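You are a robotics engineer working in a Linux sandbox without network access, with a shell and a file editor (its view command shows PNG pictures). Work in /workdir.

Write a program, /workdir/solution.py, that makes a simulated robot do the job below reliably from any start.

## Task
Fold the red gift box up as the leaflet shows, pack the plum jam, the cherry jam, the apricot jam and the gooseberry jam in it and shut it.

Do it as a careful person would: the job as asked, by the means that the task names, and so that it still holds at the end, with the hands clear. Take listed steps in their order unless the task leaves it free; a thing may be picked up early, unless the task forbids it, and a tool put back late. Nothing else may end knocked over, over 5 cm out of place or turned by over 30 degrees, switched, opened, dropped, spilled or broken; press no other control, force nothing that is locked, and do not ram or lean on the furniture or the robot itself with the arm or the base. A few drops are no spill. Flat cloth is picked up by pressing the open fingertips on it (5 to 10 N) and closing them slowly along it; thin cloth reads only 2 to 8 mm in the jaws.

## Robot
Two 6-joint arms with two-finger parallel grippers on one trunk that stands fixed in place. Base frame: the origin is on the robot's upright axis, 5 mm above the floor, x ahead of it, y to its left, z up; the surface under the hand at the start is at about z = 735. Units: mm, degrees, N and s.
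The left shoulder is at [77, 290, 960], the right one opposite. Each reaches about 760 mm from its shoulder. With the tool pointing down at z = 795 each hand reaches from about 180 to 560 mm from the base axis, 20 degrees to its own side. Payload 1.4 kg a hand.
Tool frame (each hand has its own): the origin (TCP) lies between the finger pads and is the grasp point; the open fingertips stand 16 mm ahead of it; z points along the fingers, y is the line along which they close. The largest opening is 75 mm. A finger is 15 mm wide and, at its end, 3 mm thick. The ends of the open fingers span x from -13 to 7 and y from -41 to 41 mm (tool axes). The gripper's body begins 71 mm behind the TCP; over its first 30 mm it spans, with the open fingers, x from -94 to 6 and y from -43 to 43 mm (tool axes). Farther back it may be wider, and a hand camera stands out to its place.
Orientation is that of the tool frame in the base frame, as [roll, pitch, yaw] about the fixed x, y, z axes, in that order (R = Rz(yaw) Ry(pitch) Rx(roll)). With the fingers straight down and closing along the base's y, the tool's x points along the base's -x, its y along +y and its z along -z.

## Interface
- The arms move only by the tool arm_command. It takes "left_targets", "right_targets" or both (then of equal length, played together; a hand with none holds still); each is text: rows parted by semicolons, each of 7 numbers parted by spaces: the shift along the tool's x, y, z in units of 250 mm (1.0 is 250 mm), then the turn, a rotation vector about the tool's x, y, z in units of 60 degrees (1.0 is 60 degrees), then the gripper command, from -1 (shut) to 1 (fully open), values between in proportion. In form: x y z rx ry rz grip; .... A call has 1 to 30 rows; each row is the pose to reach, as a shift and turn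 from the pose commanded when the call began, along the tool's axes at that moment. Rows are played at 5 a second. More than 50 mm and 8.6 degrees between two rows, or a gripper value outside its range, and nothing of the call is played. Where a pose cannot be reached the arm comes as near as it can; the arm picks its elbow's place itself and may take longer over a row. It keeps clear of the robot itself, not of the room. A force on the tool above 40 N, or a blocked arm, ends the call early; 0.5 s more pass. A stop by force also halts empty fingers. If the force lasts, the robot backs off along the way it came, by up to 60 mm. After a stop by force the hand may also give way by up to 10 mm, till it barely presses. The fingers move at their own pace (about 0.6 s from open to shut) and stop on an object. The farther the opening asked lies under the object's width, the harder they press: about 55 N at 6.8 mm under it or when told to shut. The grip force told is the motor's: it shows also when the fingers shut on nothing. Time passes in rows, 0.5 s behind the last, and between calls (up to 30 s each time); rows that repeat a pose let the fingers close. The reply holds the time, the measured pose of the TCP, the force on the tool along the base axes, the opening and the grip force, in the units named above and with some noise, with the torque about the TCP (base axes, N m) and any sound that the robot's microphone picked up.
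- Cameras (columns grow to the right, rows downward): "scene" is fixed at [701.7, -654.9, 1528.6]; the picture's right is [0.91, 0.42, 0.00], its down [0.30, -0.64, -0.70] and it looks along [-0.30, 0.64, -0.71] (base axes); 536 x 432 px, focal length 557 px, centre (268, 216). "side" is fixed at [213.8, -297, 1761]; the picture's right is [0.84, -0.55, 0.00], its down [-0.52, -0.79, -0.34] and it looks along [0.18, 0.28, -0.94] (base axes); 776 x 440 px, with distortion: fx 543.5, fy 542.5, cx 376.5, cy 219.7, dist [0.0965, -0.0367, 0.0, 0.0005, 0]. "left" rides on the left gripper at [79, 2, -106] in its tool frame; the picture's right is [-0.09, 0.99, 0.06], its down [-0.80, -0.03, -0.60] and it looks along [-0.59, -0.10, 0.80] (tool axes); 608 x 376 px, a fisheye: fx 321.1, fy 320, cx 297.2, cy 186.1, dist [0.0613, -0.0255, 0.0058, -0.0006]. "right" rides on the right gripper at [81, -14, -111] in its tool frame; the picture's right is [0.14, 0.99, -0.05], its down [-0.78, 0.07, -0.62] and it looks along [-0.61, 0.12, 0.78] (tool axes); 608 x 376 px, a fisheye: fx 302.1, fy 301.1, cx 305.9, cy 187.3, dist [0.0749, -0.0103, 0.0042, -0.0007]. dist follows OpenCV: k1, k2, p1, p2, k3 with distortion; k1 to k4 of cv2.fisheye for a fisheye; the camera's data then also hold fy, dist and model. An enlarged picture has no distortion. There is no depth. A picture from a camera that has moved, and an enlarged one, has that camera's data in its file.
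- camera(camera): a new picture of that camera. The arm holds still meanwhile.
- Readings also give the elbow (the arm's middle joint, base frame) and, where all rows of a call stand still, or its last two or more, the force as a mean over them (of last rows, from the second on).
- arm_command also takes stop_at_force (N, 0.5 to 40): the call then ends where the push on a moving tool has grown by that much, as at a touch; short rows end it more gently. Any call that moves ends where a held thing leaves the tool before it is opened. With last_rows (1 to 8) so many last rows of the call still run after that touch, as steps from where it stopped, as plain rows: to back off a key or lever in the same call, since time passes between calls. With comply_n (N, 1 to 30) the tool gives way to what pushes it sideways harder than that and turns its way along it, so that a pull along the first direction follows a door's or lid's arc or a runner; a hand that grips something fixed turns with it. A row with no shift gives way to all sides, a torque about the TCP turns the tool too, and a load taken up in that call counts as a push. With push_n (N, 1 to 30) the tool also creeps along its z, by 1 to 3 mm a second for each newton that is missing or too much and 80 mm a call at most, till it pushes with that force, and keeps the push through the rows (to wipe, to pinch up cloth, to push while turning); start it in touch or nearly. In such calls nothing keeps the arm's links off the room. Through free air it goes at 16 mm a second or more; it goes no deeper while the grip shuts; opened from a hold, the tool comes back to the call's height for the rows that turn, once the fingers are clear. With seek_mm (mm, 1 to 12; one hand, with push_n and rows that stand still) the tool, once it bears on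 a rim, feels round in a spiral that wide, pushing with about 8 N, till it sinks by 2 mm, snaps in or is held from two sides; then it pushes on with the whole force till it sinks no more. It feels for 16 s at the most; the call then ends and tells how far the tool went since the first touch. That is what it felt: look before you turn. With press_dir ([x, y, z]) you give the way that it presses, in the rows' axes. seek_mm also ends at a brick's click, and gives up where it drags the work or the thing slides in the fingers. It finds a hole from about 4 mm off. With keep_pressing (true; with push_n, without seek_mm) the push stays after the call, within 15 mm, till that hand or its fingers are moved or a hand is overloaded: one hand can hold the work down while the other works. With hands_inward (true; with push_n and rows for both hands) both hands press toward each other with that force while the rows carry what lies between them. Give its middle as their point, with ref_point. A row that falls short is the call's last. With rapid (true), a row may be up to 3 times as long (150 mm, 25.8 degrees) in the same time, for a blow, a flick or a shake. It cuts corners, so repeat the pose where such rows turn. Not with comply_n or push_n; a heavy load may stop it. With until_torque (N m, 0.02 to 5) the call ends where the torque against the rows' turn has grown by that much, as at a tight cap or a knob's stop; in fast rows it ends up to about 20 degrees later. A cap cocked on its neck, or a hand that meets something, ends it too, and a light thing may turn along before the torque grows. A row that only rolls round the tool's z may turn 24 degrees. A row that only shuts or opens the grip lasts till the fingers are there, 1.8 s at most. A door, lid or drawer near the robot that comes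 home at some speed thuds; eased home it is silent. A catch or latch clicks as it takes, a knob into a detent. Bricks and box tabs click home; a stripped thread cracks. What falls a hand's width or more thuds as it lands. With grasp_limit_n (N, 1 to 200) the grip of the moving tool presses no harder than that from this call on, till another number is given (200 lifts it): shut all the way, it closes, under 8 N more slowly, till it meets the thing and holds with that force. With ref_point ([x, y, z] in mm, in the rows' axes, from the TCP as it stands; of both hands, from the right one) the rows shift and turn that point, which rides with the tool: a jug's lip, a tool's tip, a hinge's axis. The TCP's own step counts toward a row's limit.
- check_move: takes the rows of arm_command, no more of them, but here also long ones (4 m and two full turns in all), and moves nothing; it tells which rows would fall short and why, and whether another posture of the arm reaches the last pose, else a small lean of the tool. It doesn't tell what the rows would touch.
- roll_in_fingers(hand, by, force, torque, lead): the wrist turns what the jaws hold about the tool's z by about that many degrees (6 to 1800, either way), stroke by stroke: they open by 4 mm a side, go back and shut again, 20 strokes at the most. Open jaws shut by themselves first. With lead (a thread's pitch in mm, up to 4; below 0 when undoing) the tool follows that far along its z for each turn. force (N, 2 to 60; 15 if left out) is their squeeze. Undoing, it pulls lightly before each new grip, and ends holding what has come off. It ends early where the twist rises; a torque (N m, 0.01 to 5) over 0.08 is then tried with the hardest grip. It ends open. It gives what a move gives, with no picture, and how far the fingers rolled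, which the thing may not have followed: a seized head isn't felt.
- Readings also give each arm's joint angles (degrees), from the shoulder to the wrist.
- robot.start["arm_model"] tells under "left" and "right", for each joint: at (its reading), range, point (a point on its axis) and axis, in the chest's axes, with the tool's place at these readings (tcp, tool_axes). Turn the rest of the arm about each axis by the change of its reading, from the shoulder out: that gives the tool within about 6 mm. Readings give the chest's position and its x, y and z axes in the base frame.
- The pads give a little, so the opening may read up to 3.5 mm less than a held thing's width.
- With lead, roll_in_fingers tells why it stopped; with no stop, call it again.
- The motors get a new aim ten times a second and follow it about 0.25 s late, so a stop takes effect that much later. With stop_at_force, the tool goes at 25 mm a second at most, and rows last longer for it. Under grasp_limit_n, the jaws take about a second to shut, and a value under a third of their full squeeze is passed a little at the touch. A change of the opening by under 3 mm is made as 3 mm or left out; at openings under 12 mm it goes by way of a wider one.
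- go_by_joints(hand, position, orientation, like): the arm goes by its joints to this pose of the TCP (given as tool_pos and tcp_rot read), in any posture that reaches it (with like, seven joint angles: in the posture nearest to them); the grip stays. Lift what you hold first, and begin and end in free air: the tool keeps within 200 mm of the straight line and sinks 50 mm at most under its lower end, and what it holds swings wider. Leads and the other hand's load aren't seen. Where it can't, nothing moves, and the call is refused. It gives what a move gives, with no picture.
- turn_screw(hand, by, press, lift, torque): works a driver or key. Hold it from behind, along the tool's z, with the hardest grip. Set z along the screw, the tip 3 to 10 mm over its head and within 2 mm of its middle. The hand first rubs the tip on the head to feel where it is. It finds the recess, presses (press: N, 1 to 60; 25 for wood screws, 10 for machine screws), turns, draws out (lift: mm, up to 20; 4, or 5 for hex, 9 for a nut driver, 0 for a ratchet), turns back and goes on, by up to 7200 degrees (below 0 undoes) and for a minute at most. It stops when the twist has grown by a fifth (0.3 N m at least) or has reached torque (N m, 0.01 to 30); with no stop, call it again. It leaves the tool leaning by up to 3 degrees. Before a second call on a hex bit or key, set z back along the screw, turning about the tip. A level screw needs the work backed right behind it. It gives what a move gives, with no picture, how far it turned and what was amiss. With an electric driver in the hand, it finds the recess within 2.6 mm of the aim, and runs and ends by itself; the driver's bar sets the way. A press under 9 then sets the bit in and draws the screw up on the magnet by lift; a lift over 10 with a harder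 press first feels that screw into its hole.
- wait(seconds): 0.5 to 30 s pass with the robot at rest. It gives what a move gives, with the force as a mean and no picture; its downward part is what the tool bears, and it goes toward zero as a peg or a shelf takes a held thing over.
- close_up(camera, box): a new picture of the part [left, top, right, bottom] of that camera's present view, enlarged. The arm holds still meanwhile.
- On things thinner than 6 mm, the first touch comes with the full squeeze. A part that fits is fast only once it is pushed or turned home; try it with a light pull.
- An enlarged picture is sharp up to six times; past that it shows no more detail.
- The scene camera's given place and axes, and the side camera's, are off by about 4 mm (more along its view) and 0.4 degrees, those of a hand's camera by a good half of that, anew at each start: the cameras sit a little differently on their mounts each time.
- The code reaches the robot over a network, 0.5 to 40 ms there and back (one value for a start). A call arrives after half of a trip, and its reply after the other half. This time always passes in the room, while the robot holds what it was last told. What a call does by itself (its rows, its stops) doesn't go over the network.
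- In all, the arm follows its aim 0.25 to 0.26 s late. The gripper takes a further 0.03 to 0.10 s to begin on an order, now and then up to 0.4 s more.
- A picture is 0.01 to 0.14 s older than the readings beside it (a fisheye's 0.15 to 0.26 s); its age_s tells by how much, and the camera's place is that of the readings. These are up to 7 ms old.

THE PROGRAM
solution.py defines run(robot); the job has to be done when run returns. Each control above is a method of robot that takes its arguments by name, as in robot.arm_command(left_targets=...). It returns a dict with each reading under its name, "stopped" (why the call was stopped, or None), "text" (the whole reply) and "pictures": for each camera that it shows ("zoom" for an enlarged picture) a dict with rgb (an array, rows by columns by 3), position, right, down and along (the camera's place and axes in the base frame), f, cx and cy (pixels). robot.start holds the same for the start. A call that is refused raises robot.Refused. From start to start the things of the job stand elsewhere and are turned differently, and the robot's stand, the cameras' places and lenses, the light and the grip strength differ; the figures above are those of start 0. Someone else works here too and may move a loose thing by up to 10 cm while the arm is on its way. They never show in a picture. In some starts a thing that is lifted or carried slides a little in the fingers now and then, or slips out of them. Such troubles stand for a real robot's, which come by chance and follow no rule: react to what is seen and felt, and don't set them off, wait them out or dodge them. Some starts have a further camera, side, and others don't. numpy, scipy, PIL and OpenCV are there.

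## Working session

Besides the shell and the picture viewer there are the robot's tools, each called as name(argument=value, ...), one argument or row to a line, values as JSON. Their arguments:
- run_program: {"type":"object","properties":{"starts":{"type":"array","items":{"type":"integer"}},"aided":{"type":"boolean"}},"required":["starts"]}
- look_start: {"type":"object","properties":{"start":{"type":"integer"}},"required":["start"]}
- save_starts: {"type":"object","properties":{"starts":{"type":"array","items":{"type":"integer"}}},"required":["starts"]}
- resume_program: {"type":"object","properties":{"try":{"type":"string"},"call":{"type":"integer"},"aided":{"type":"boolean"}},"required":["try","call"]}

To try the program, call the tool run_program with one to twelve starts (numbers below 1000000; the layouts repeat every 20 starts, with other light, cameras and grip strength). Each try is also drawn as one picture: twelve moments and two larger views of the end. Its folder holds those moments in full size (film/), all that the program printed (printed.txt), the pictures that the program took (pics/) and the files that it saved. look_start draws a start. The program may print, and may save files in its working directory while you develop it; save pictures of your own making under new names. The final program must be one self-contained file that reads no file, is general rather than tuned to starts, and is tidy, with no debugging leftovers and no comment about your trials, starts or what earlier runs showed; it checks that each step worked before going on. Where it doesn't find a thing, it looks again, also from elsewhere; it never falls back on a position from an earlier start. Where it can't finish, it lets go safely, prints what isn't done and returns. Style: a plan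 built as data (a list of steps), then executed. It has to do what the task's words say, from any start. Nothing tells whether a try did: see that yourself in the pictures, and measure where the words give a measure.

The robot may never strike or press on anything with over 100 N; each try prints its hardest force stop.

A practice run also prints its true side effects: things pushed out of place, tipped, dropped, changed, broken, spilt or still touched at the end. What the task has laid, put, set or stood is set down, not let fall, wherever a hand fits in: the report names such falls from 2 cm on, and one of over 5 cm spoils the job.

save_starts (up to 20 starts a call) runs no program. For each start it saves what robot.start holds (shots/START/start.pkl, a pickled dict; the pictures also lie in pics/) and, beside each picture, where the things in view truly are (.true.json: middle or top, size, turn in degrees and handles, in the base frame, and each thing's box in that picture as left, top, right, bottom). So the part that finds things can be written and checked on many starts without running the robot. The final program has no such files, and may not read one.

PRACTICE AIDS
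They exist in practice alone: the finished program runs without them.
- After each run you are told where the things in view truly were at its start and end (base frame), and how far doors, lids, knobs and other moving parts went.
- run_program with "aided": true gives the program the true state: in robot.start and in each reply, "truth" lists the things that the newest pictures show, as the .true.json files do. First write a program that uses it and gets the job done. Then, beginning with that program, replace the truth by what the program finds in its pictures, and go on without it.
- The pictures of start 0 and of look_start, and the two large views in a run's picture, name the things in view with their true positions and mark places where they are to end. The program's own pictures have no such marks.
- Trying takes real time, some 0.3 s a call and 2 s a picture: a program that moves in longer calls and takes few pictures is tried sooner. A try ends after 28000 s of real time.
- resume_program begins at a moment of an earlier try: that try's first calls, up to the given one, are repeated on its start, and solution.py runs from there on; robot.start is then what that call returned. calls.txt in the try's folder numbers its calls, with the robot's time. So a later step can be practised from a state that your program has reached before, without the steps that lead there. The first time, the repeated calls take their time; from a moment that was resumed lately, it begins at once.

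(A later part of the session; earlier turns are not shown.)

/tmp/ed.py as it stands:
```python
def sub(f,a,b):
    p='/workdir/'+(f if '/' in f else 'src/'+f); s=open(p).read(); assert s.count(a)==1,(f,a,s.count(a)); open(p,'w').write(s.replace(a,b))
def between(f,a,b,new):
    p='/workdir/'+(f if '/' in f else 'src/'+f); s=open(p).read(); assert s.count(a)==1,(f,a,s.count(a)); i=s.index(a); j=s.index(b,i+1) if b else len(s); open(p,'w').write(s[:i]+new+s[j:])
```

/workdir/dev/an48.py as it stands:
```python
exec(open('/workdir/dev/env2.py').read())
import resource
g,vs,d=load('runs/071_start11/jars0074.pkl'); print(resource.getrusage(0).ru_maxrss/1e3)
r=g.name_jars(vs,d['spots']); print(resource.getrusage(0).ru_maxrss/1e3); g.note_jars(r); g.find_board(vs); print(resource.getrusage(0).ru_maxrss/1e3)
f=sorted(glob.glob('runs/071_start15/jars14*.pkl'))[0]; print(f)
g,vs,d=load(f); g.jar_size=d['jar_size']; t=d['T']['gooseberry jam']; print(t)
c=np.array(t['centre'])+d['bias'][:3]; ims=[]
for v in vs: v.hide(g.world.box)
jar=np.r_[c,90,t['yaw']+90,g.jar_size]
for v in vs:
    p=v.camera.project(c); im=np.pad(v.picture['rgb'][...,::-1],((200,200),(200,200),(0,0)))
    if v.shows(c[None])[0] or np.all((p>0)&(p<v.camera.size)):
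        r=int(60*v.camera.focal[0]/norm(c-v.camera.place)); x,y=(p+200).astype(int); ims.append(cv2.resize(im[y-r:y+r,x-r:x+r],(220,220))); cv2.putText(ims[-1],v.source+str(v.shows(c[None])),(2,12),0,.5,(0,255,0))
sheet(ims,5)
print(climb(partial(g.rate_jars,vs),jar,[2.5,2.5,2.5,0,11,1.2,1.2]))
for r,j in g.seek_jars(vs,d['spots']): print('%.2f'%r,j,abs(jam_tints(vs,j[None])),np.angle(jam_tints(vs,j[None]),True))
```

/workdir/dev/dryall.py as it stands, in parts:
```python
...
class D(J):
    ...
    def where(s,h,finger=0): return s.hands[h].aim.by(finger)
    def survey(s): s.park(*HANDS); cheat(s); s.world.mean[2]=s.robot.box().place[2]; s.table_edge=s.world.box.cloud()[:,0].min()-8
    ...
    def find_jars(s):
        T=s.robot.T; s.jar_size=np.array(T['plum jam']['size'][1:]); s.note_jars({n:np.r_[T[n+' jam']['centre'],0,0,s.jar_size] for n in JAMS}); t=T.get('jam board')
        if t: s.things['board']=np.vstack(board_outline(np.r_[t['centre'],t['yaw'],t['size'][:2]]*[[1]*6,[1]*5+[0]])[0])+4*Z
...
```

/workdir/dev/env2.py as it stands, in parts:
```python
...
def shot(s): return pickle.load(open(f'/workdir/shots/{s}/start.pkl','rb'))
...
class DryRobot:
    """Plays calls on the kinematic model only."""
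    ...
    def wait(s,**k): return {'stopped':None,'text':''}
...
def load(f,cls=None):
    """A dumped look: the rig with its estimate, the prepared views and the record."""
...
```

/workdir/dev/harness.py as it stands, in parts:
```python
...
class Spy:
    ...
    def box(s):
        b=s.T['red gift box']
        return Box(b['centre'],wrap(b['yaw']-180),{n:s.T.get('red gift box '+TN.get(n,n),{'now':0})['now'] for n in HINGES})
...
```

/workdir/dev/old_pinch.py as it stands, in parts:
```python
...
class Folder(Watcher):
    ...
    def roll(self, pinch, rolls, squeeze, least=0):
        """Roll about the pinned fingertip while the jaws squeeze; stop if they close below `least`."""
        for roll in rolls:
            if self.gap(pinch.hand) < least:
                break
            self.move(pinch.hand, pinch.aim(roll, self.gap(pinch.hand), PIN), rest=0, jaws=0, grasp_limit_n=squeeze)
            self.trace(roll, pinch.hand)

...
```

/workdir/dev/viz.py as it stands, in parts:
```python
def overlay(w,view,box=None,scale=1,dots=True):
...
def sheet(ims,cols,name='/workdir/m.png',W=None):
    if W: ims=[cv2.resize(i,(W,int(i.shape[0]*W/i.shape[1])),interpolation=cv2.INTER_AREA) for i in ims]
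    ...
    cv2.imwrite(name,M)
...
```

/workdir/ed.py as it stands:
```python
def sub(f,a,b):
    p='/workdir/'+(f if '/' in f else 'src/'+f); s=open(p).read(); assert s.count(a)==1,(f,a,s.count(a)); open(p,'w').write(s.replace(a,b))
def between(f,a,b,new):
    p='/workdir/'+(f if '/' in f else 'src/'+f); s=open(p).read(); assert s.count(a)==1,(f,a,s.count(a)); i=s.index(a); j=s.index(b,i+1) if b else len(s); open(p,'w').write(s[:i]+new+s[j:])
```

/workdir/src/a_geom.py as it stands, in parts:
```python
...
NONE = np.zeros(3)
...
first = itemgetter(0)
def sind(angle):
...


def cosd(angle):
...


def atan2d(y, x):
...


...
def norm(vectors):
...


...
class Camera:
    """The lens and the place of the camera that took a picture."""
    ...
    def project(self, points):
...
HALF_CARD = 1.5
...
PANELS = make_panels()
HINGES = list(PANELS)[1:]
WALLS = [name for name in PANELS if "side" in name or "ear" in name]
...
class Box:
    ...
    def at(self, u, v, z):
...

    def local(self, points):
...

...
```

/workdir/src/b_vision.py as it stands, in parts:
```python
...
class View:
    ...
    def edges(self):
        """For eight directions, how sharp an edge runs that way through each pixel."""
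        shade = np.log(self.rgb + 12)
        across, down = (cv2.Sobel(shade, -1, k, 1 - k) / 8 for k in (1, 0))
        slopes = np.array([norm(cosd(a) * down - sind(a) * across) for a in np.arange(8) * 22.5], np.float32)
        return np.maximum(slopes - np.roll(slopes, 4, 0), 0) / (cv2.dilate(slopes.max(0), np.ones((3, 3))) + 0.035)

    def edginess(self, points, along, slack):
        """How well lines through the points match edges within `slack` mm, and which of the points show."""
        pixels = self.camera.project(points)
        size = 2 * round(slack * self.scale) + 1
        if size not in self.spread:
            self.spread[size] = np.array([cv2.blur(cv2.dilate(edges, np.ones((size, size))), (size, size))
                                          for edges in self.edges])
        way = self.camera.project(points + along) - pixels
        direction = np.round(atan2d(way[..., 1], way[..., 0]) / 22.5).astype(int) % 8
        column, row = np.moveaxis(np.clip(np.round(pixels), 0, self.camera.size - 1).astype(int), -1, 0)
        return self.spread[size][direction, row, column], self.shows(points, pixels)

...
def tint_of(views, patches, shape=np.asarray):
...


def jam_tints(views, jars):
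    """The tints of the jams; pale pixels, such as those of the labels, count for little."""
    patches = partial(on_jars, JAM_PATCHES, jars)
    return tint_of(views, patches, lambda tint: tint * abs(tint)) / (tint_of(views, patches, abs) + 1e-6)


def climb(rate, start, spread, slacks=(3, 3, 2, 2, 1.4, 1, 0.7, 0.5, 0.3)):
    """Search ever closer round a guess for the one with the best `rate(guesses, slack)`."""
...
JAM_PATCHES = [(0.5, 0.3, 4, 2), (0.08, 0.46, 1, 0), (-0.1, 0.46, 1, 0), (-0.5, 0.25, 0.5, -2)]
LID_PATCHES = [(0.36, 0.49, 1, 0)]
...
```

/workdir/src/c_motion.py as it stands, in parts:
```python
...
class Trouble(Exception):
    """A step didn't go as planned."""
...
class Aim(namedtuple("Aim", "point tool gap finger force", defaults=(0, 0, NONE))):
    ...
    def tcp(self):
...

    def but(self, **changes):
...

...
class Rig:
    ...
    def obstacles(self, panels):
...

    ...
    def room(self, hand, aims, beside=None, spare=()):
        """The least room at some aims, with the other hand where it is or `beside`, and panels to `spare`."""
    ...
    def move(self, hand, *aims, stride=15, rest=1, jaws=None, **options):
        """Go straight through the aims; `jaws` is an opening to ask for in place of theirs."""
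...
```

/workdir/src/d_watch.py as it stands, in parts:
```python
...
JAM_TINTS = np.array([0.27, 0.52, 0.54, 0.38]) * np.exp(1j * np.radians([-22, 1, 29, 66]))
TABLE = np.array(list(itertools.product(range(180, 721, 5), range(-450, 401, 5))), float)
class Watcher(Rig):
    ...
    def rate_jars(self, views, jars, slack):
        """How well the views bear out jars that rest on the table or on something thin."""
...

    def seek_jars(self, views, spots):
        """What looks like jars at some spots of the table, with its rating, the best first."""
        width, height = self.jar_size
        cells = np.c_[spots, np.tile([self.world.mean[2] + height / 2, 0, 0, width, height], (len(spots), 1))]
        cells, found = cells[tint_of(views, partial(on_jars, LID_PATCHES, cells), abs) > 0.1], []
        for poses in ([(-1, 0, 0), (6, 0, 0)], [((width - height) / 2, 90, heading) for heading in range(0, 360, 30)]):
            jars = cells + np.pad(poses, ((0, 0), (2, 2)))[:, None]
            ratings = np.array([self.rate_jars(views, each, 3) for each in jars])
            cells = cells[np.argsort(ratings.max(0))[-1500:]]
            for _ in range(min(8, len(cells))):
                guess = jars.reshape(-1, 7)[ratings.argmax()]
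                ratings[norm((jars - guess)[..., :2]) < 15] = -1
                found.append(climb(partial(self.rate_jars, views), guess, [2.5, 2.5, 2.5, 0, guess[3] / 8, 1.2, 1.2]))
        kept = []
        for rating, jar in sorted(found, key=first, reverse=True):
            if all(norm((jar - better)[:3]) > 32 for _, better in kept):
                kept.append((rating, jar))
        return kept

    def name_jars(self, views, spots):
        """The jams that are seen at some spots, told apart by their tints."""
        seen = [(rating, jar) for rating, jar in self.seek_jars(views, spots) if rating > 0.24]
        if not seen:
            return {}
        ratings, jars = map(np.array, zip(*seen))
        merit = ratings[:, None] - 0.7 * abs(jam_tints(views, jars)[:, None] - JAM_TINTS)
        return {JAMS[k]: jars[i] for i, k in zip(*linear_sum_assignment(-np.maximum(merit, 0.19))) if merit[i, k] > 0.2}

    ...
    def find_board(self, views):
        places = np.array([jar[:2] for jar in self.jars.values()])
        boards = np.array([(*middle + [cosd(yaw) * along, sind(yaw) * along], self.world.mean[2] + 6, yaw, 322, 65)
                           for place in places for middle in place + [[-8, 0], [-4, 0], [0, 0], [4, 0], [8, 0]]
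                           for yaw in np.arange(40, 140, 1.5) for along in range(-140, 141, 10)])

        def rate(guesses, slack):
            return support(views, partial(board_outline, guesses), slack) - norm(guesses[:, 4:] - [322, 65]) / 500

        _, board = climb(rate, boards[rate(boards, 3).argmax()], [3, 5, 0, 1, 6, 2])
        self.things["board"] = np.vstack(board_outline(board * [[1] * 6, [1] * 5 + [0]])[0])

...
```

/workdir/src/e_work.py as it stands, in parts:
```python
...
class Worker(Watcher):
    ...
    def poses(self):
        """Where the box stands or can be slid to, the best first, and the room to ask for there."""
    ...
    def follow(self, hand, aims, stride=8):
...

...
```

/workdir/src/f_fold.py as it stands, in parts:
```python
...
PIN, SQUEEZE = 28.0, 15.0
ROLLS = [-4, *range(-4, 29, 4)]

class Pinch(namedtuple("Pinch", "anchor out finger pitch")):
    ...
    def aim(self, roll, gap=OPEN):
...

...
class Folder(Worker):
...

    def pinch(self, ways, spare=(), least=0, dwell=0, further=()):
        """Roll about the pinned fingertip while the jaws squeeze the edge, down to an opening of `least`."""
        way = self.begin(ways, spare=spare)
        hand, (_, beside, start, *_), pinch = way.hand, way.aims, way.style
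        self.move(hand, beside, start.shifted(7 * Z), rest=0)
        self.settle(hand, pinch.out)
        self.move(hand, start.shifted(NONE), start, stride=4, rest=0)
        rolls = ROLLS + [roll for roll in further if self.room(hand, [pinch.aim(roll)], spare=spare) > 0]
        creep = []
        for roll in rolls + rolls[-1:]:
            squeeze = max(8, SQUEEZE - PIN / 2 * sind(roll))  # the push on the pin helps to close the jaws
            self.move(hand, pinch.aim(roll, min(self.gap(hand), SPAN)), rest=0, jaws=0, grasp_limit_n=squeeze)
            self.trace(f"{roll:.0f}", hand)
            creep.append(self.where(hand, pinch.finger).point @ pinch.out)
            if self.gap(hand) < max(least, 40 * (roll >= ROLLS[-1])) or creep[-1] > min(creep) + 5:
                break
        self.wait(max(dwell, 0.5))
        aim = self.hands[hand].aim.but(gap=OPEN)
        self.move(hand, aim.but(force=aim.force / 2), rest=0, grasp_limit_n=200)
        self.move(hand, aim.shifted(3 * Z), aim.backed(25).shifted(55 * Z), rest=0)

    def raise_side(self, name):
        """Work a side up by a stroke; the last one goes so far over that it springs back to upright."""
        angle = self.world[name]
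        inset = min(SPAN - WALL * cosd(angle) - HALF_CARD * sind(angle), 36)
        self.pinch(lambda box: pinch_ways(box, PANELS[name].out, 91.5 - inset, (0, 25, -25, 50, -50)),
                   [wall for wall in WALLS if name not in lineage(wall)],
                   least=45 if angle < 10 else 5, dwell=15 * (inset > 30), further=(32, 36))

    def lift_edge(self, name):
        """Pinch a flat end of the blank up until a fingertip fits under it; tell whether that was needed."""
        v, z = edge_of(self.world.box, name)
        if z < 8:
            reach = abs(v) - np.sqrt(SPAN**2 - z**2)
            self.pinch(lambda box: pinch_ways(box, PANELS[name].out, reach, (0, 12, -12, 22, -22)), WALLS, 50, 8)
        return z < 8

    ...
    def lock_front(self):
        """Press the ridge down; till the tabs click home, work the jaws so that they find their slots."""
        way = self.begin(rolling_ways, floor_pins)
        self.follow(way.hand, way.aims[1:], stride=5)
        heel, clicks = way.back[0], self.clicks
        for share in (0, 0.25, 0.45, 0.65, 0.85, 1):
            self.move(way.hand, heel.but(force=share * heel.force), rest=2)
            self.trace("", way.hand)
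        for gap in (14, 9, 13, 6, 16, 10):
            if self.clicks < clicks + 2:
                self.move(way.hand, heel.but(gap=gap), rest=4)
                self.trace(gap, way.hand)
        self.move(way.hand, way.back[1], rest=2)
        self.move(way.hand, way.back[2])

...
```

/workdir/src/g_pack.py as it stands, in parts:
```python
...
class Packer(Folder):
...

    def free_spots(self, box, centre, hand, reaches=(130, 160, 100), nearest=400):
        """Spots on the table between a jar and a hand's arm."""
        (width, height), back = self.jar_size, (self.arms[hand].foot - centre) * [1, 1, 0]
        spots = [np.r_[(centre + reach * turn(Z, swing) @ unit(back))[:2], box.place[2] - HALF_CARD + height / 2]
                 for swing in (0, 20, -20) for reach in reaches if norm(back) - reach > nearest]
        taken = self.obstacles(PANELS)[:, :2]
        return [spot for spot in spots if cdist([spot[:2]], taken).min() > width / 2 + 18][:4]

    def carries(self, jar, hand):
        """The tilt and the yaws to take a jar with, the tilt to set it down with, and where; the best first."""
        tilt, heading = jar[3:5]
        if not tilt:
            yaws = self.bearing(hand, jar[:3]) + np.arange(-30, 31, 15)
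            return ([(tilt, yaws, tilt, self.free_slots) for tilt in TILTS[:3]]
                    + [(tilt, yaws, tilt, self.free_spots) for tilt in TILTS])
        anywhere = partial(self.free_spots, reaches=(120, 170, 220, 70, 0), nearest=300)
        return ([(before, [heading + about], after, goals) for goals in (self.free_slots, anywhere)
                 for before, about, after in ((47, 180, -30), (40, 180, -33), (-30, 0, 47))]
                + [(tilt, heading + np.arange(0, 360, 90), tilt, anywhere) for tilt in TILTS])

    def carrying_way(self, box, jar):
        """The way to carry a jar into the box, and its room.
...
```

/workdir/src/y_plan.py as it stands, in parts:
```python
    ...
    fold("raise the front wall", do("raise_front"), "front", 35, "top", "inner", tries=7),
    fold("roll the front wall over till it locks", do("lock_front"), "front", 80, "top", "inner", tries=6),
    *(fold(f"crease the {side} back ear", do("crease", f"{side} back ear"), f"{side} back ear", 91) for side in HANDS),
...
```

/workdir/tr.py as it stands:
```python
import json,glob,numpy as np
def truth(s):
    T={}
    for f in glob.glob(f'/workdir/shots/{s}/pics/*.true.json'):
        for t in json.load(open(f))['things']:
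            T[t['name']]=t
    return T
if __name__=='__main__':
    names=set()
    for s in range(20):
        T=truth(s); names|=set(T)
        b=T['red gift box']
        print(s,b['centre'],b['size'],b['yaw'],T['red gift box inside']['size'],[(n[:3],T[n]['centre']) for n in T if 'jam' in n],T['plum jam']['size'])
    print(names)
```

```bash
cd /workdir; cp -r src dev/src_ctx7; python3 - <<'E'
exec(open('/workdir/ed.py').read())
b='src/b_vision.py'; d='src/d_watch.py'; f='src/f_fold.py'; g='src/g_pack.py'
sub(b,"""        return np.maximum(slopes - np.roll(slopes, 4, 0), 0) / (cv2.dilate(slopes.max(0), np.ones((3, 3))) + 0.035)
""","""        edges = np.maximum(slopes - np.roll(slopes, 4, 0), 0) / (cv2.dilate(slopes.max(0), np.ones((3, 3))) + 0.035)
        return np.uint8(255 * edges)
""")
sub(b,"return self.spread[size][direction, row, column], self","return self.spread[size][direction, row, column] / 255, self")
sub(b,"""    patches = partial(on_jars, JAM_PATCHES, jars)
    return tint_of(views, patches, lambda tint: tint * abs(tint)) / (tint_of(views, patches, abs) + 1e-6)
""","""    patches = partial(on_jars, JAM_PATCHES[1:] if jar[3] else JAM_PATCHES, jar[None])
    return tint_of(views, patches, lambda tint: tint * abs(tint)) / (tint_of(views, patches, abs) + 1e-6)


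def in_batches(rate, guesses, *more):
    return np.concatenate([rate(batch, *more) for batch in np.array_split(guesses, len(guesses) // 1000 + 1)])
""")
sub(b,'''def jam_tints(views, jars):
    """The tints of the jams; pale pixels, such as those of the labels, count for little."""''','''def jam_tint(views, jar):
    """Pale pixels, such as those of the label, count for little; the lid of a lying jar only mirrors the room."""''')
sub(d,"""        merit = ratings[:, None] - 0.7 * abs(jam_tints(views, jars)[:, None] - JAM_TINTS)
""","""        merit = ratings[:, None] - 0.7 * abs([jam_tint(views, jar) for jar in jars] - JAM_TINTS)
""")
sub(d,"""        cells, found = cells[tint_of(views, partial(on_jars, LID_PATCHES, cells), abs) > 0.1], []
""","""        cells = cells[in_batches(lambda some: tint_of(views, partial(on_jars, LID_PATCHES, some), abs), cells) > 0.1]
        rate, found = partial(self.rate_jars, views), []
""")
sub(d,"[self.rate_jars(views, each, 3) for each in jars]","[in_batches(rate, each, 3) for each in jars]")
sub(d,"climb(partial(self.rate_jars, views), guess,","climb(rate, guess,")
sub(d,"boards[rate(boards, 3).argmax()]","boards[in_batches(rate, boards, 3).argmax()]")
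sub(f,"ROLLS = [-4, *range(-4, 29, 4)]","ROLLS = list(range(-4, 29, 4))")
sub(f,'''    def pinch(self, ways, spare=(), least=0, dwell=0, further=()):
        """Roll about the pinned fingertip while the jaws squeeze the edge, down to an opening of `least`."""
''','''    def pinch(self, ways, spare, flat, least, dwell, further=()):
        """Roll about the pinned fingertip while the jaws squeeze the edge, down to an opening of `least`.

        At an edge that lies `flat`, the outer fingertip first bears on the table.
        """
''')
sub(f,"""        rolls = ROLLS + [roll for roll in further if self.room(hand, [pinch.aim(roll)], spare=spare) > 0]
        creep = []
""","""        rolls, creep = ([-7.5, -6] if flat else ROLLS[:1]) + ROLLS, []
        rolls += [roll for roll in further if self.room(hand, [pinch.aim(roll)], spare=spare) > 0]
        self.move(hand, pinch.aim(rolls[0]), rest=0)
""")
sub(f,"""                   least=45 if angle < 10 else 5,""","""                   flat=angle < 5, least=45 if angle < 10 else 5,""")
sub(f,"(0, 12, -12, 22, -22)), WALLS, 50, 8)","(0, 12, -12, 22, -22)), WALLS,\n                       flat=z < 3, least=50, dwell=8)")
sub(f,"""        self.follow(way.hand, way.aims[1:], stride=5)
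        heel, clicks""","""        self.follow(way.hand, way.aims[1:-1], stride=5)
        if self.where(way.hand).tcp[2] > way.aims[-2].tcp[2] + 17:
            self.wait(3)
            self.move(way.hand, self.where(way.hand).but(gap=50), rest=2)
            raise Trouble("the creases are still too stiff")
        self.follow(way.hand, way.aims[-1:], stride=5)
        heel, clicks""")
sub('src/y_plan.py','"front", 80, "top", "inner", tries=6','"front", 80, "top", "inner", tries=8')
E
sed -i 's/jam_tints(vs,j\[None\])/jam_tint(vs,j)/g' dev/an48.py; python3 dev/an48.py | cut -c1-100 | head -10; cat dev/an46.py; python3 - <<'E'
exec(open('/workdir/dev/env2.py').read())
ims=[]
for s in (0,3,7,12,14,18):
    p=shot(s)['pictures']['scene']; im=p['rgb'][...,::-1].copy(); c=Camera(p)
    for x in range(200,801,100):
        for y in range(-500,501,100):
            q=c.project(np.array([x,y,735.])); cv2.circle(im,tuple(q.astype(int).tolist()),2,(0,255,0) if abs(y)<500 and y else (0,0,255),-1)
    ims.append(im)
sheet(ims,3,W=400)
E
```

```text
211.332
311.108
320.828
runs/071_start15/jars1408.pkl
{'name': 'gooseberry jam', 'centre': [484.0, -102.0, 753.0], 'size': [43.0, 43.0, 42.0], 'yaw': 101.
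(np.float64(0.3446384794987557), array([ 484.4, -100. ,  751.3,   90. ,  189.9,   41.4,   42.9]))
0.42 [325.6  27.6 754.7   0.    0.   42.4  39.5] [0.5] [20.7]
0.39 [323.7 -29.2 756.    0.    0.   42.1  41.7] [0.3] [-17.9]
0.36 [388.1 -52.8 755.2   0.    0.   41.5  43.6] [0.5] [-5.1]
0.35 [ 483.9 -100.3  752.    90.   191.    42.    42.1] [0.4] [58.6]
sys_argv=1
import sys; sys.argv=['x']; exec(open('/workdir/dev/dryall.py').read())
r=DryRobot(2); g=r.g=D(Spy(r)); g.robot.T=truth(2); g.survey(); g.find_jars(); w=g.world
w.mean[[0,1,3]]=361,-15,-6
for n in HINGES: w.mean[w.slot[n]]={'back':42,'lid':24,'flap':50}.get(n,92)
g.things.pop('plum')
for x,y in((500,0),(550,80),(560,-42),(560,-200),(620,150)):
    o=''
    for h in range(0,360,45):
        room,way=g.carrying_way(w.box,np.array([x,y,w.mean[2]+19,90,h,41,43.])); o+=' %s'%('--' if not way else way.hand[0]+{(True,False):'BOX',(False,False):'up',(False,True):'lay'}[way.style]+'%d'%room)
    print(x,y,o)
```

View /workdir/m.png

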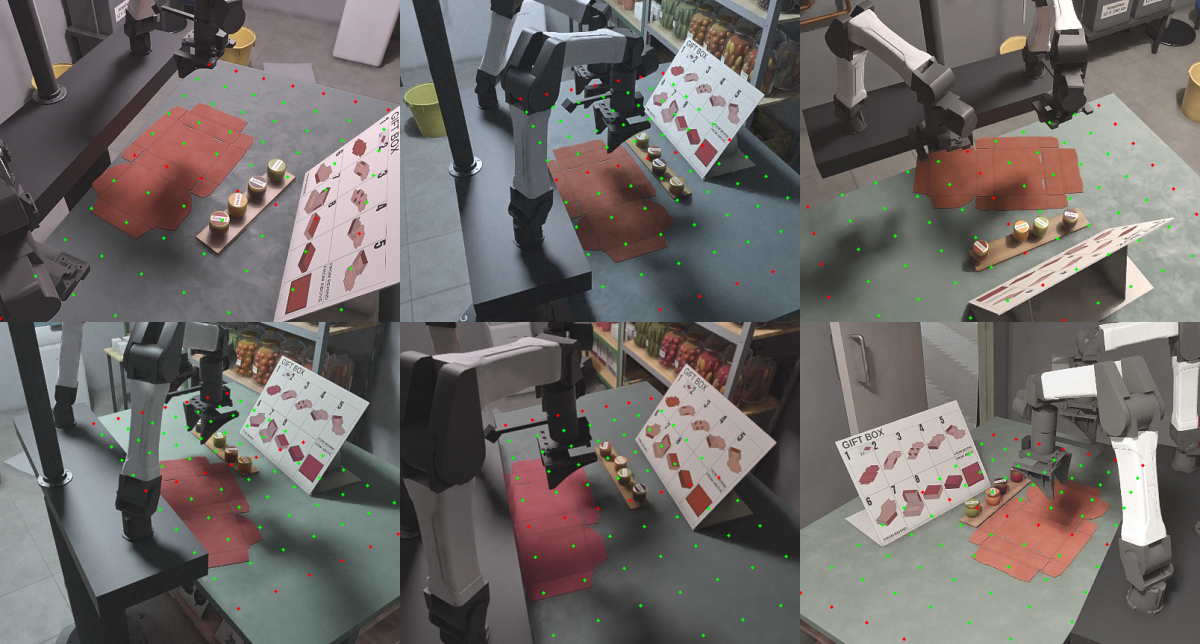

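```bash
cd /workdir; python3 - <<'E'
exec(open('/workdir/ed.py').read())
g='src/g_pack.py'
between(g,"    def free_spots(self","    def carries(self",'''    def free_spots(self, box, centre, hand, radius=450, air=50):
        """Spots on the table, about `radius` from a hand's arm, with some air round them; near ones first."""
        (width, height), grid = self.jar_size, TABLE[np.all(TABLE % 30 == 0, 1)]
        spots = grid[(abs(norm(grid - self.arms[hand].foot[:2]) - radius) < 40)
                     & (grid[:, 0] > self.table_edge + 120) & (abs(grid[:, 1]) < 310)]
        free = cdist(spots, self.obstacles(PANELS)[:, :2]).min(1)
        order = np.argsort(norm(spots - centre[:2]) / 8 - np.minimum(free, air))
        return [np.r_[spots[k], box.place[2] - HALF_CARD + height / 2] for k in order[:4] if free[k] > width / 2 + 18]

''')
sub(g,"anywhere = partial(self.free_spots, reaches=(120, 170, 220, 70, 0), nearest=300)","anywhere = partial(self.free_spots, radius=380, air=130)")
E
grep -n "def between" -A6 ed.py; cat dev/dryall.py | head -40
cat > dev/an46.py <<'E'
import sys; S=int(sys.argv[1]); sys.argv=['x']; exec(open('/workdir/dev/dryall.py').read())
r=DryRobot(S); g=r.g=D(Spy(r)); g.robot.T=truth(S); g.survey(); g.find_jars(); w=g.world
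for n in HINGES: w.mean[w.slot[n]]={'back':42,'lid':24,'flap':50}.get(n,92)
w.mean[[0,1,3]]=next(g.poses())[0]; print(w.box.pose)
home=g.jars['plum'].copy(); g.things.pop('plum'); R=np.random.default_rng(S)
for k in range(10):
    while 1:
        p=home[:2]+R.random()*(w.box.place[:2]-home[:2])+R.normal(size=2)*30
        if cdist([p],g.obstacles(PANELS)[:,:2]).min()>26 and not all(abs(w.box.local(np.r_[p,735]))[:2]<[91,76]): break
    jar=np.r_[p,w.mean[2]+19,90,R.uniform(-180,180),41,43.]; o='%d,%d,%d:'%(*p,jar[4]); t=time.time()
    for i in range(6):
        room,way=g.carrying_way(w.box,jar)
        if not way or room<=0: o+=' NONE'; break
        a,b=way.aims[-1],way.back[-1]; ax=b.tool@a.tool.T@(cosd(jar[3])*Z+sind(jar[3])*np.array([cosd(jar[4]),sind(jar[4]),0]))
        jar[:3]=b.tcp; jar[3]=0 if ax[2]>.9 else 90; jar[4]=atan2d(ax[1],ax[0]); o+=' %s%d(%d,%d,%s)'%(way.hand[0],room,*jar[:2],'%d'%jar[4] if jar[3] else 'up')
        if way.style[0]: break
    print(o,'%.0fs'%(time.time()-t))
E
python3 dev/an46.py 15 & python3 dev/an46.py 2 > /tmp/o2; wait; cat /tmp/o2
```

```text
3:def between(f,a,b,new):
4-    p='/workdir/'+(f if '/' in f else 'src/'+f); s=open(p).read(); assert s.count(a)==1,(f,a,s.count(a)); i=s.index(a); j=s.index(b,i+1) if b else len(s); open(p,'w').write(s[:i]+new+s[j:])
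# dry run of the whole plan with idealised outcomes
exec(open('/workdir/dev/env2.py').read()); exec(open('/workdir/dev/harness.py').read())
def checkpoint(*a): pass
class D(J):
    verbose=False
    def st(s,**k):
        for n,v in k.items(): n=n.replace('_',' '); s.robot.T['red gift box '+TN.get(n,n)]={'now':v}
    def look(s,*n): cheat(s)
    def gap(s,h): return s.jar_size[0] if s.__dict__.get('pk') else 60.
    def where(s,h,finger=0): return s.hands[h].aim.by(finger)
    def survey(s): s.park(*HANDS); cheat(s); s.world.mean[2]=s.robot.box().place[2]; s.table_edge=s.world.box.cloud()[:,0].min()-8
    def slide(s,pose):
        sw=s.sliding_ways; L=[]; s.sliding_ways=lambda b,p:(L.append(p),sw(b,p))[1]; super().slide(pose); del s.sliding_ways; pose=L[-1] if L else np.r_[s.world.box.pose[:2],pose[2]]; t=s.robot.T['red gift box']; t['centre'][:2]=pose[:2]; t['yaw']=pose[2]+180; s.log.append('slide(%d,%d,%d)'%tuple(pose))
    def arrange(s,plan):
        w=super().arrange(plan); s.log.append('%s%d'%(w.hand[0],plan(s.world.box)[0])+'R'*int(bool(w.hold) and s.world['back']>30 and s.world['right wing']<80 and w.hold.force[2]==-20)); return w
    def raise_side(s,n): a=s.world[n]; super().raise_side(n); s.st(**{n:28 if a<10 else 65 if a<40 else 87})
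    def fold_ear(s,n): super().fold_ear(n); s.st(**{n:80})
    def raise_front(s): a=s.world['inner']; super().raise_front(); s.st(inner=11) if a<5 else s.st(front=52,top=30,inner=21)
    def lock_front(s): super().lock_front(); s.st(front=90,top=90,inner=90,left_side=90,right_side=90,left_front_ear=90,right_front_ear=90)
    def crease(s,n,*a): super().crease(n,*a); s.st(**{n:98})
    def raise_back(s): a=s.world['flap']; super().raise_back(); s.st(flap=18) if a<5 else s.st(back=45,lid=24)
    def fold_wing(s,n): a=s.world[n]; super().fold_wing(n); a<45 and s.st(**{n:60})
    def fold_flap(s): super().fold_flap(); s.st(flap=49)
    def pack(s,n): s.pk=1; super().pack(n); s.robot.T[n+' jam']['centre']=s.jars[n][:3]
    def spot_jar(s,h,n): return s.jars[n][:3]
    def find_jars(s):
        T=s.robot.T; s.jar_size=np.array(T['plum jam']['size'][1:]); s.note_jars({n:np.r_[T[n+' jam']['centre'],0,0,s.jar_size] for n in JAMS}); t=T.get('jam board')
        if t: s.things['board']=np.vstack(board_outline(np.r_[t['centre'],t['yaw'],t['size'][:2]]*[[1]*6,[1]*5+[0]])[0])+4*Z
    def shut(s): super().shut(); s.st(back=90,lid=90,flap=90)
import io,contextlib
for n in map(int,sys.argv[1:]):
    r=DryRobot(n); g=r.g=D(Spy(r)); g.robot.T=truth(n); g.log=[]; t0=time.time()
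    for k,step in enumerate(PLAN):
        g.log.append('|%d'%k); o=io.StringIO()
        with contextlib.redirect_stdout(o): ok=carry_out(g,step._replace(tries=3))
        g.log+=list({l.split(': ',1)[1] for l in o.getvalue().split('\n') if l.startswith(step.title)})
        if not ok: g.log.append('FAIL'); break
    print(n,'%.0fs'%(time.time()-t0),' '.join(x for x in g.log if not re.fullmatch(r'[lr]([6-9]|\d\d)',x)),flush=True)
def per(ways,holds=None,spare=(),n=6):
    for w in itertools.islice(ways,n):
[361. -15.  -6.]
649,-21,78: NONE 0s
507,22,101: l14(450,180,117) l10(450,180,up) l13(327,-40,up) 0s
652,4,-96: l0(450,210,-177) l10(450,210,up) l13(327,-40,up) 0s
545,8,147: r2(328,13,up) 0s
554,-5,62: r18(450,-300,90) r27(450,-300,135) r3(328,13,up) 0s
560,16,-118: r4(328,13,up) 0s
588,2,-56: l11(450,180,-107) l27(450,180,-152) r4(328,13,up) 1s
537,5,-148: r3(328,13,up) 1s
582,5,133: l10(450,180,up) l13(327,-40,up) 0s
594,-3,-154: r11(450,-300,-180) r4(328,13,up) 1s
[361. -15.  -6.]
569,74,-146: l24(450,180,-152) r5(328,13,up) 1s
516,30,-160: r5(328,13,up) 1s
564,114,-125: r5(328,13,up) 0s
509,76,47: l28(450,180,72) l9(327,-40,up) 0s
633,102,140: l10(450,210,up) l12(327,-40,up) 0s
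658,112,64: l9(450,210,122) l11(450,210,up) l12(327,-40,up) 0s
534,17,-22: l17(450,180,72) l9(327,-40,up) 0s
496,83,8: l28(450,180,72) l9(327,-40,up) 0s
543,127,72: l28(450,210,122) l11(450,210,up) l12(327,-40,up) 0s
530,96,-41: l22(450,180,72) l9(327,-40,up) 0s
```

```bash
cd /workdir; cat > dev/an49.py <<'E'
exec(open('/workdir/dev/env2.py').read())
ims=[]
for a in sys.argv[1:]:
    r,k=a.split(':'); f=sorted(glob.glob(f'runs/{r}/look*.pkl'))[int(k)]; g,vs,d=load(f); print(f,d['names'],g.world['hinges'].round())
    ims+=[overlay(g.world,v,scale=420/v.camera.size[0]) for v in vs]+[np.zeros((9,9,3),np.uint8)]*(4-len(vs)); print([(v.source,round(v.scale,2)) for v in vs])
sheet(ims,4)
E
for s in 12 6 15 0; do ls runs/071_start$s/look*.pkl | wc -l; done; python3 dev/an49.py 071_start12:16 071_start6:22 071_start15:25 071_start12:-1
```

```text
47
47
45
24
runs/071_start12/look0540.pkl ('left back ear', 'left side') [-1.  0.  1.  0.  0.  0. 83. 84. 83.  0. 85. 81. -5.  0.]
[('scene', np.float64(0.93)), ('side', np.float64(0.88)), ('left', np.float64(0.73)), ('right', np.float64(0.76))]
runs/071_start6/look0694.pkl ('front', 'top', 'inner') [52. 19. 28.  0. -0.  0. 81. 81. 79.  0. 81. 81. 82.  0.]
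[('scene', np.float64(0.81)), ('side', np.float64(0.95)), ('left', np.float64(0.66)), ('right', np.float64(0.8))]
runs/071_start15/look0806.pkl ('left wing', 'back', 'lid') [ 89.  88.  91.  46.  24.  17.  89.  90.  99.  63.  90.  90. 100.   0.]
[('scene', np.float64(1.19)), ('side', np.float64(0.95)), ('left', np.float64(0.69)), ('right', np.float64(0.69))]
runs/071_start12/look1388.pkl ('lid', 'back', 'flap', 'left wing', 'right wing') [89. 88. 91. 88. 94. 85. 90. 90. 90. 98. 90. 90. 90. 99.]
[('scene', np.float64(1.16)), ('side', np.float64(1.08)), ('left', np.float64(0.82)), ('right', np.float64(0.71))]
```

View /workdir/m.png

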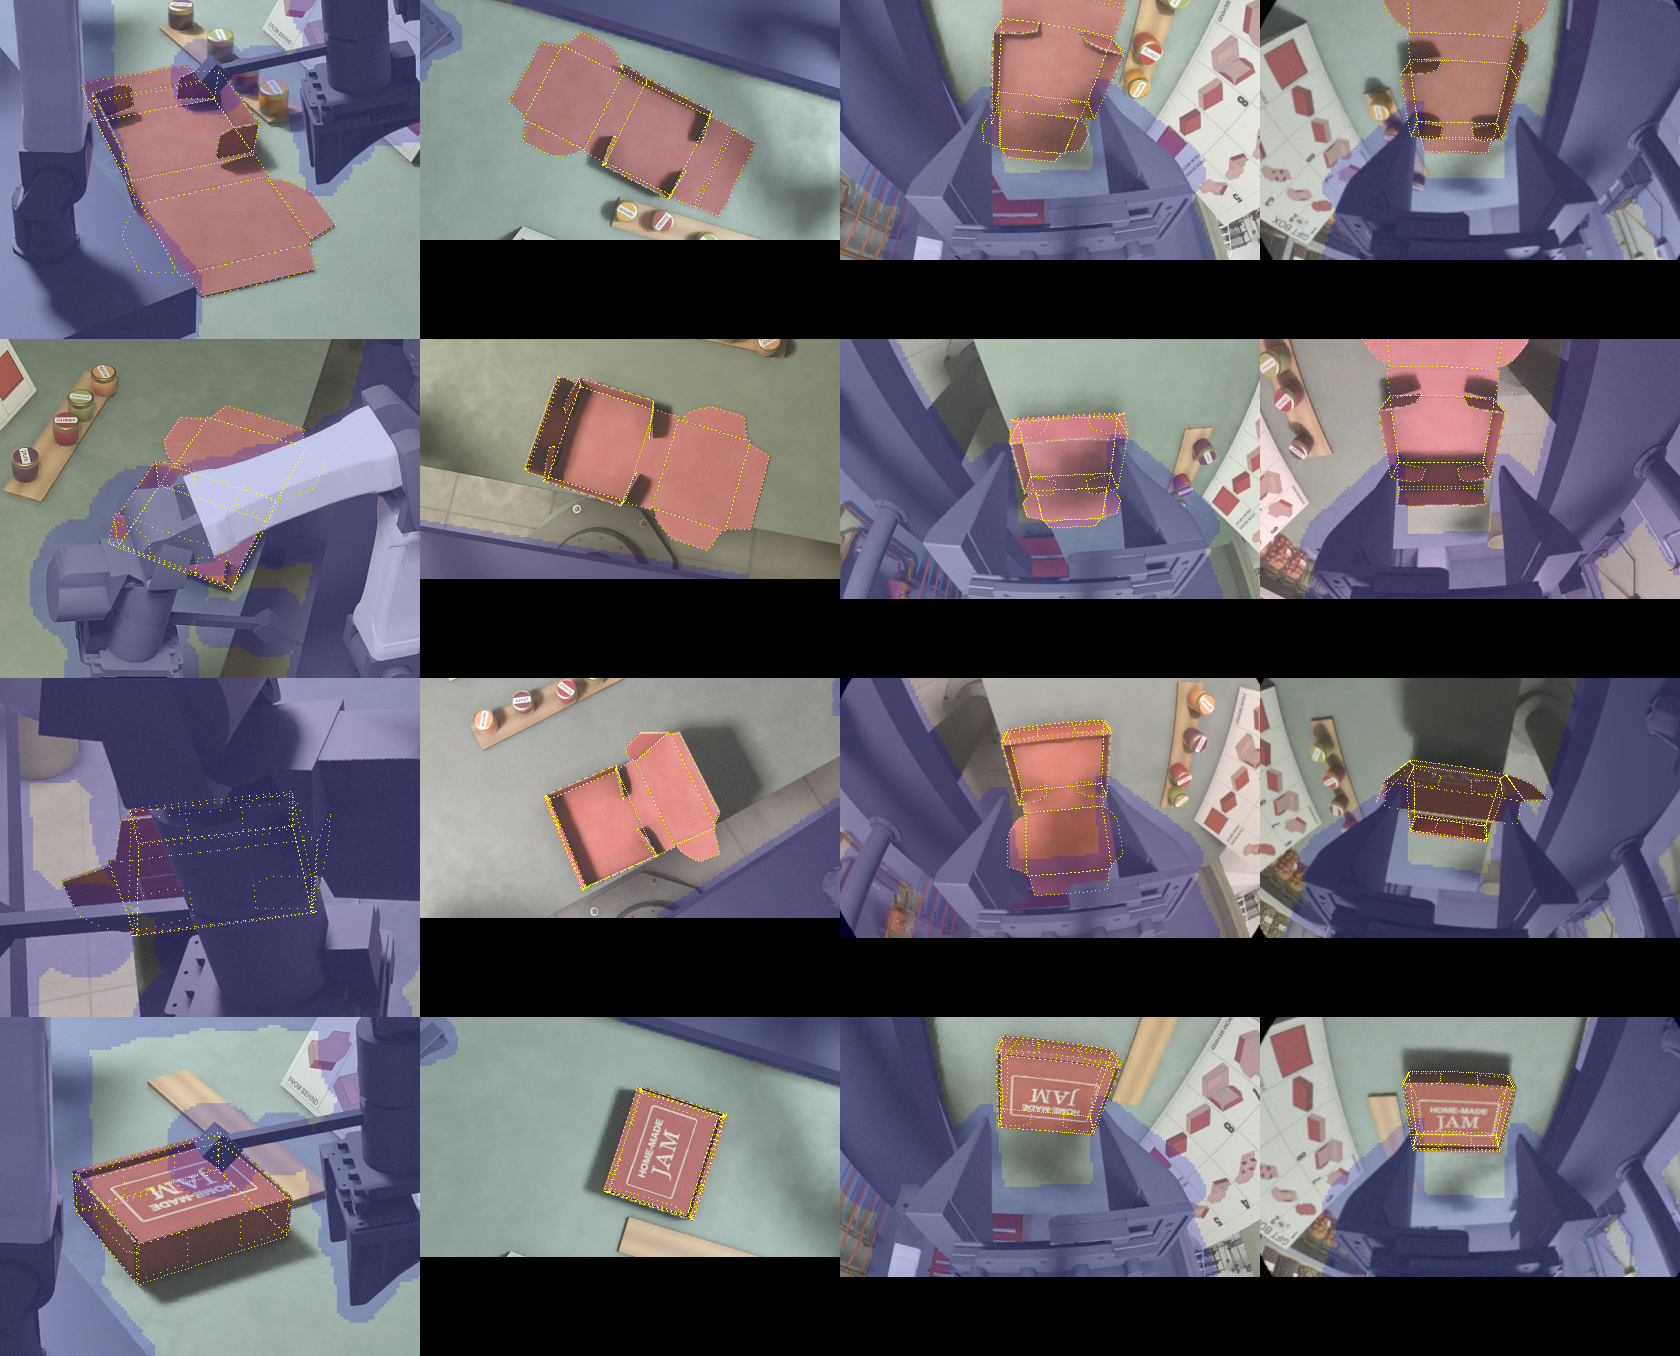

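```bash
cd /workdir; cat > dev/an50.py <<'E'
exec(open('/workdir/dev/env2.py').read())
A,B=[],[]
for a in sys.argv[1:]:
    r,k,src=a.split(':'); f=sorted(glob.glob(f'runs/{r}/look*.pkl'))[int(k)]; g,vs,d=load(f); print(f,d['names'],g.world['hinges'].round())
    v=[v for v in vs if v.source==src][0]; p=v.camera.project(g.world.box.at(0,0,25)).astype(int); r=int(150*v.scale)
    cr=lambda im:cv2.resize(np.pad(im,((r,r),(r,r),(0,0)))[p[1]+r//5:p[1]+2*r-r//5,p[0]:p[0]+2*r],(400,320),interpolation=cv2.INTER_CUBIC)
    A.append(cr(v.picture['rgb'][...,::-1])); B.append(cr(np.repeat(np.uint8(np.clip(v.card*170,0,255))[...,None],3,2)))
sheet(A+B,len(A))
E
python3 dev/an50.py 071_start12:16:left 071_start6:22:right 071_start15:25:left 071_start0:16:right
```

```text
runs/071_start12/look0540.pkl ('left back ear', 'left side') [-1.  0.  1.  0.  0.  0. 83. 84. 83.  0. 85. 81. -5.  0.]
runs/071_start6/look0694.pkl ('front', 'top', 'inner') [52. 19. 28.  0. -0.  0. 81. 81. 79.  0. 81. 81. 82.  0.]
runs/071_start15/look0806.pkl ('left wing', 'back', 'lid') [ 89.  88.  91.  46.  24.  17.  89.  90.  99.  63.  90.  90. 100.   0.]
runs/071_start0/look0537.pkl ('right back ear', 'right side') [-0.  0.  0.  0.  0.  0. 84. 84. 80.  0. 85. 74. 83.  0.]
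```

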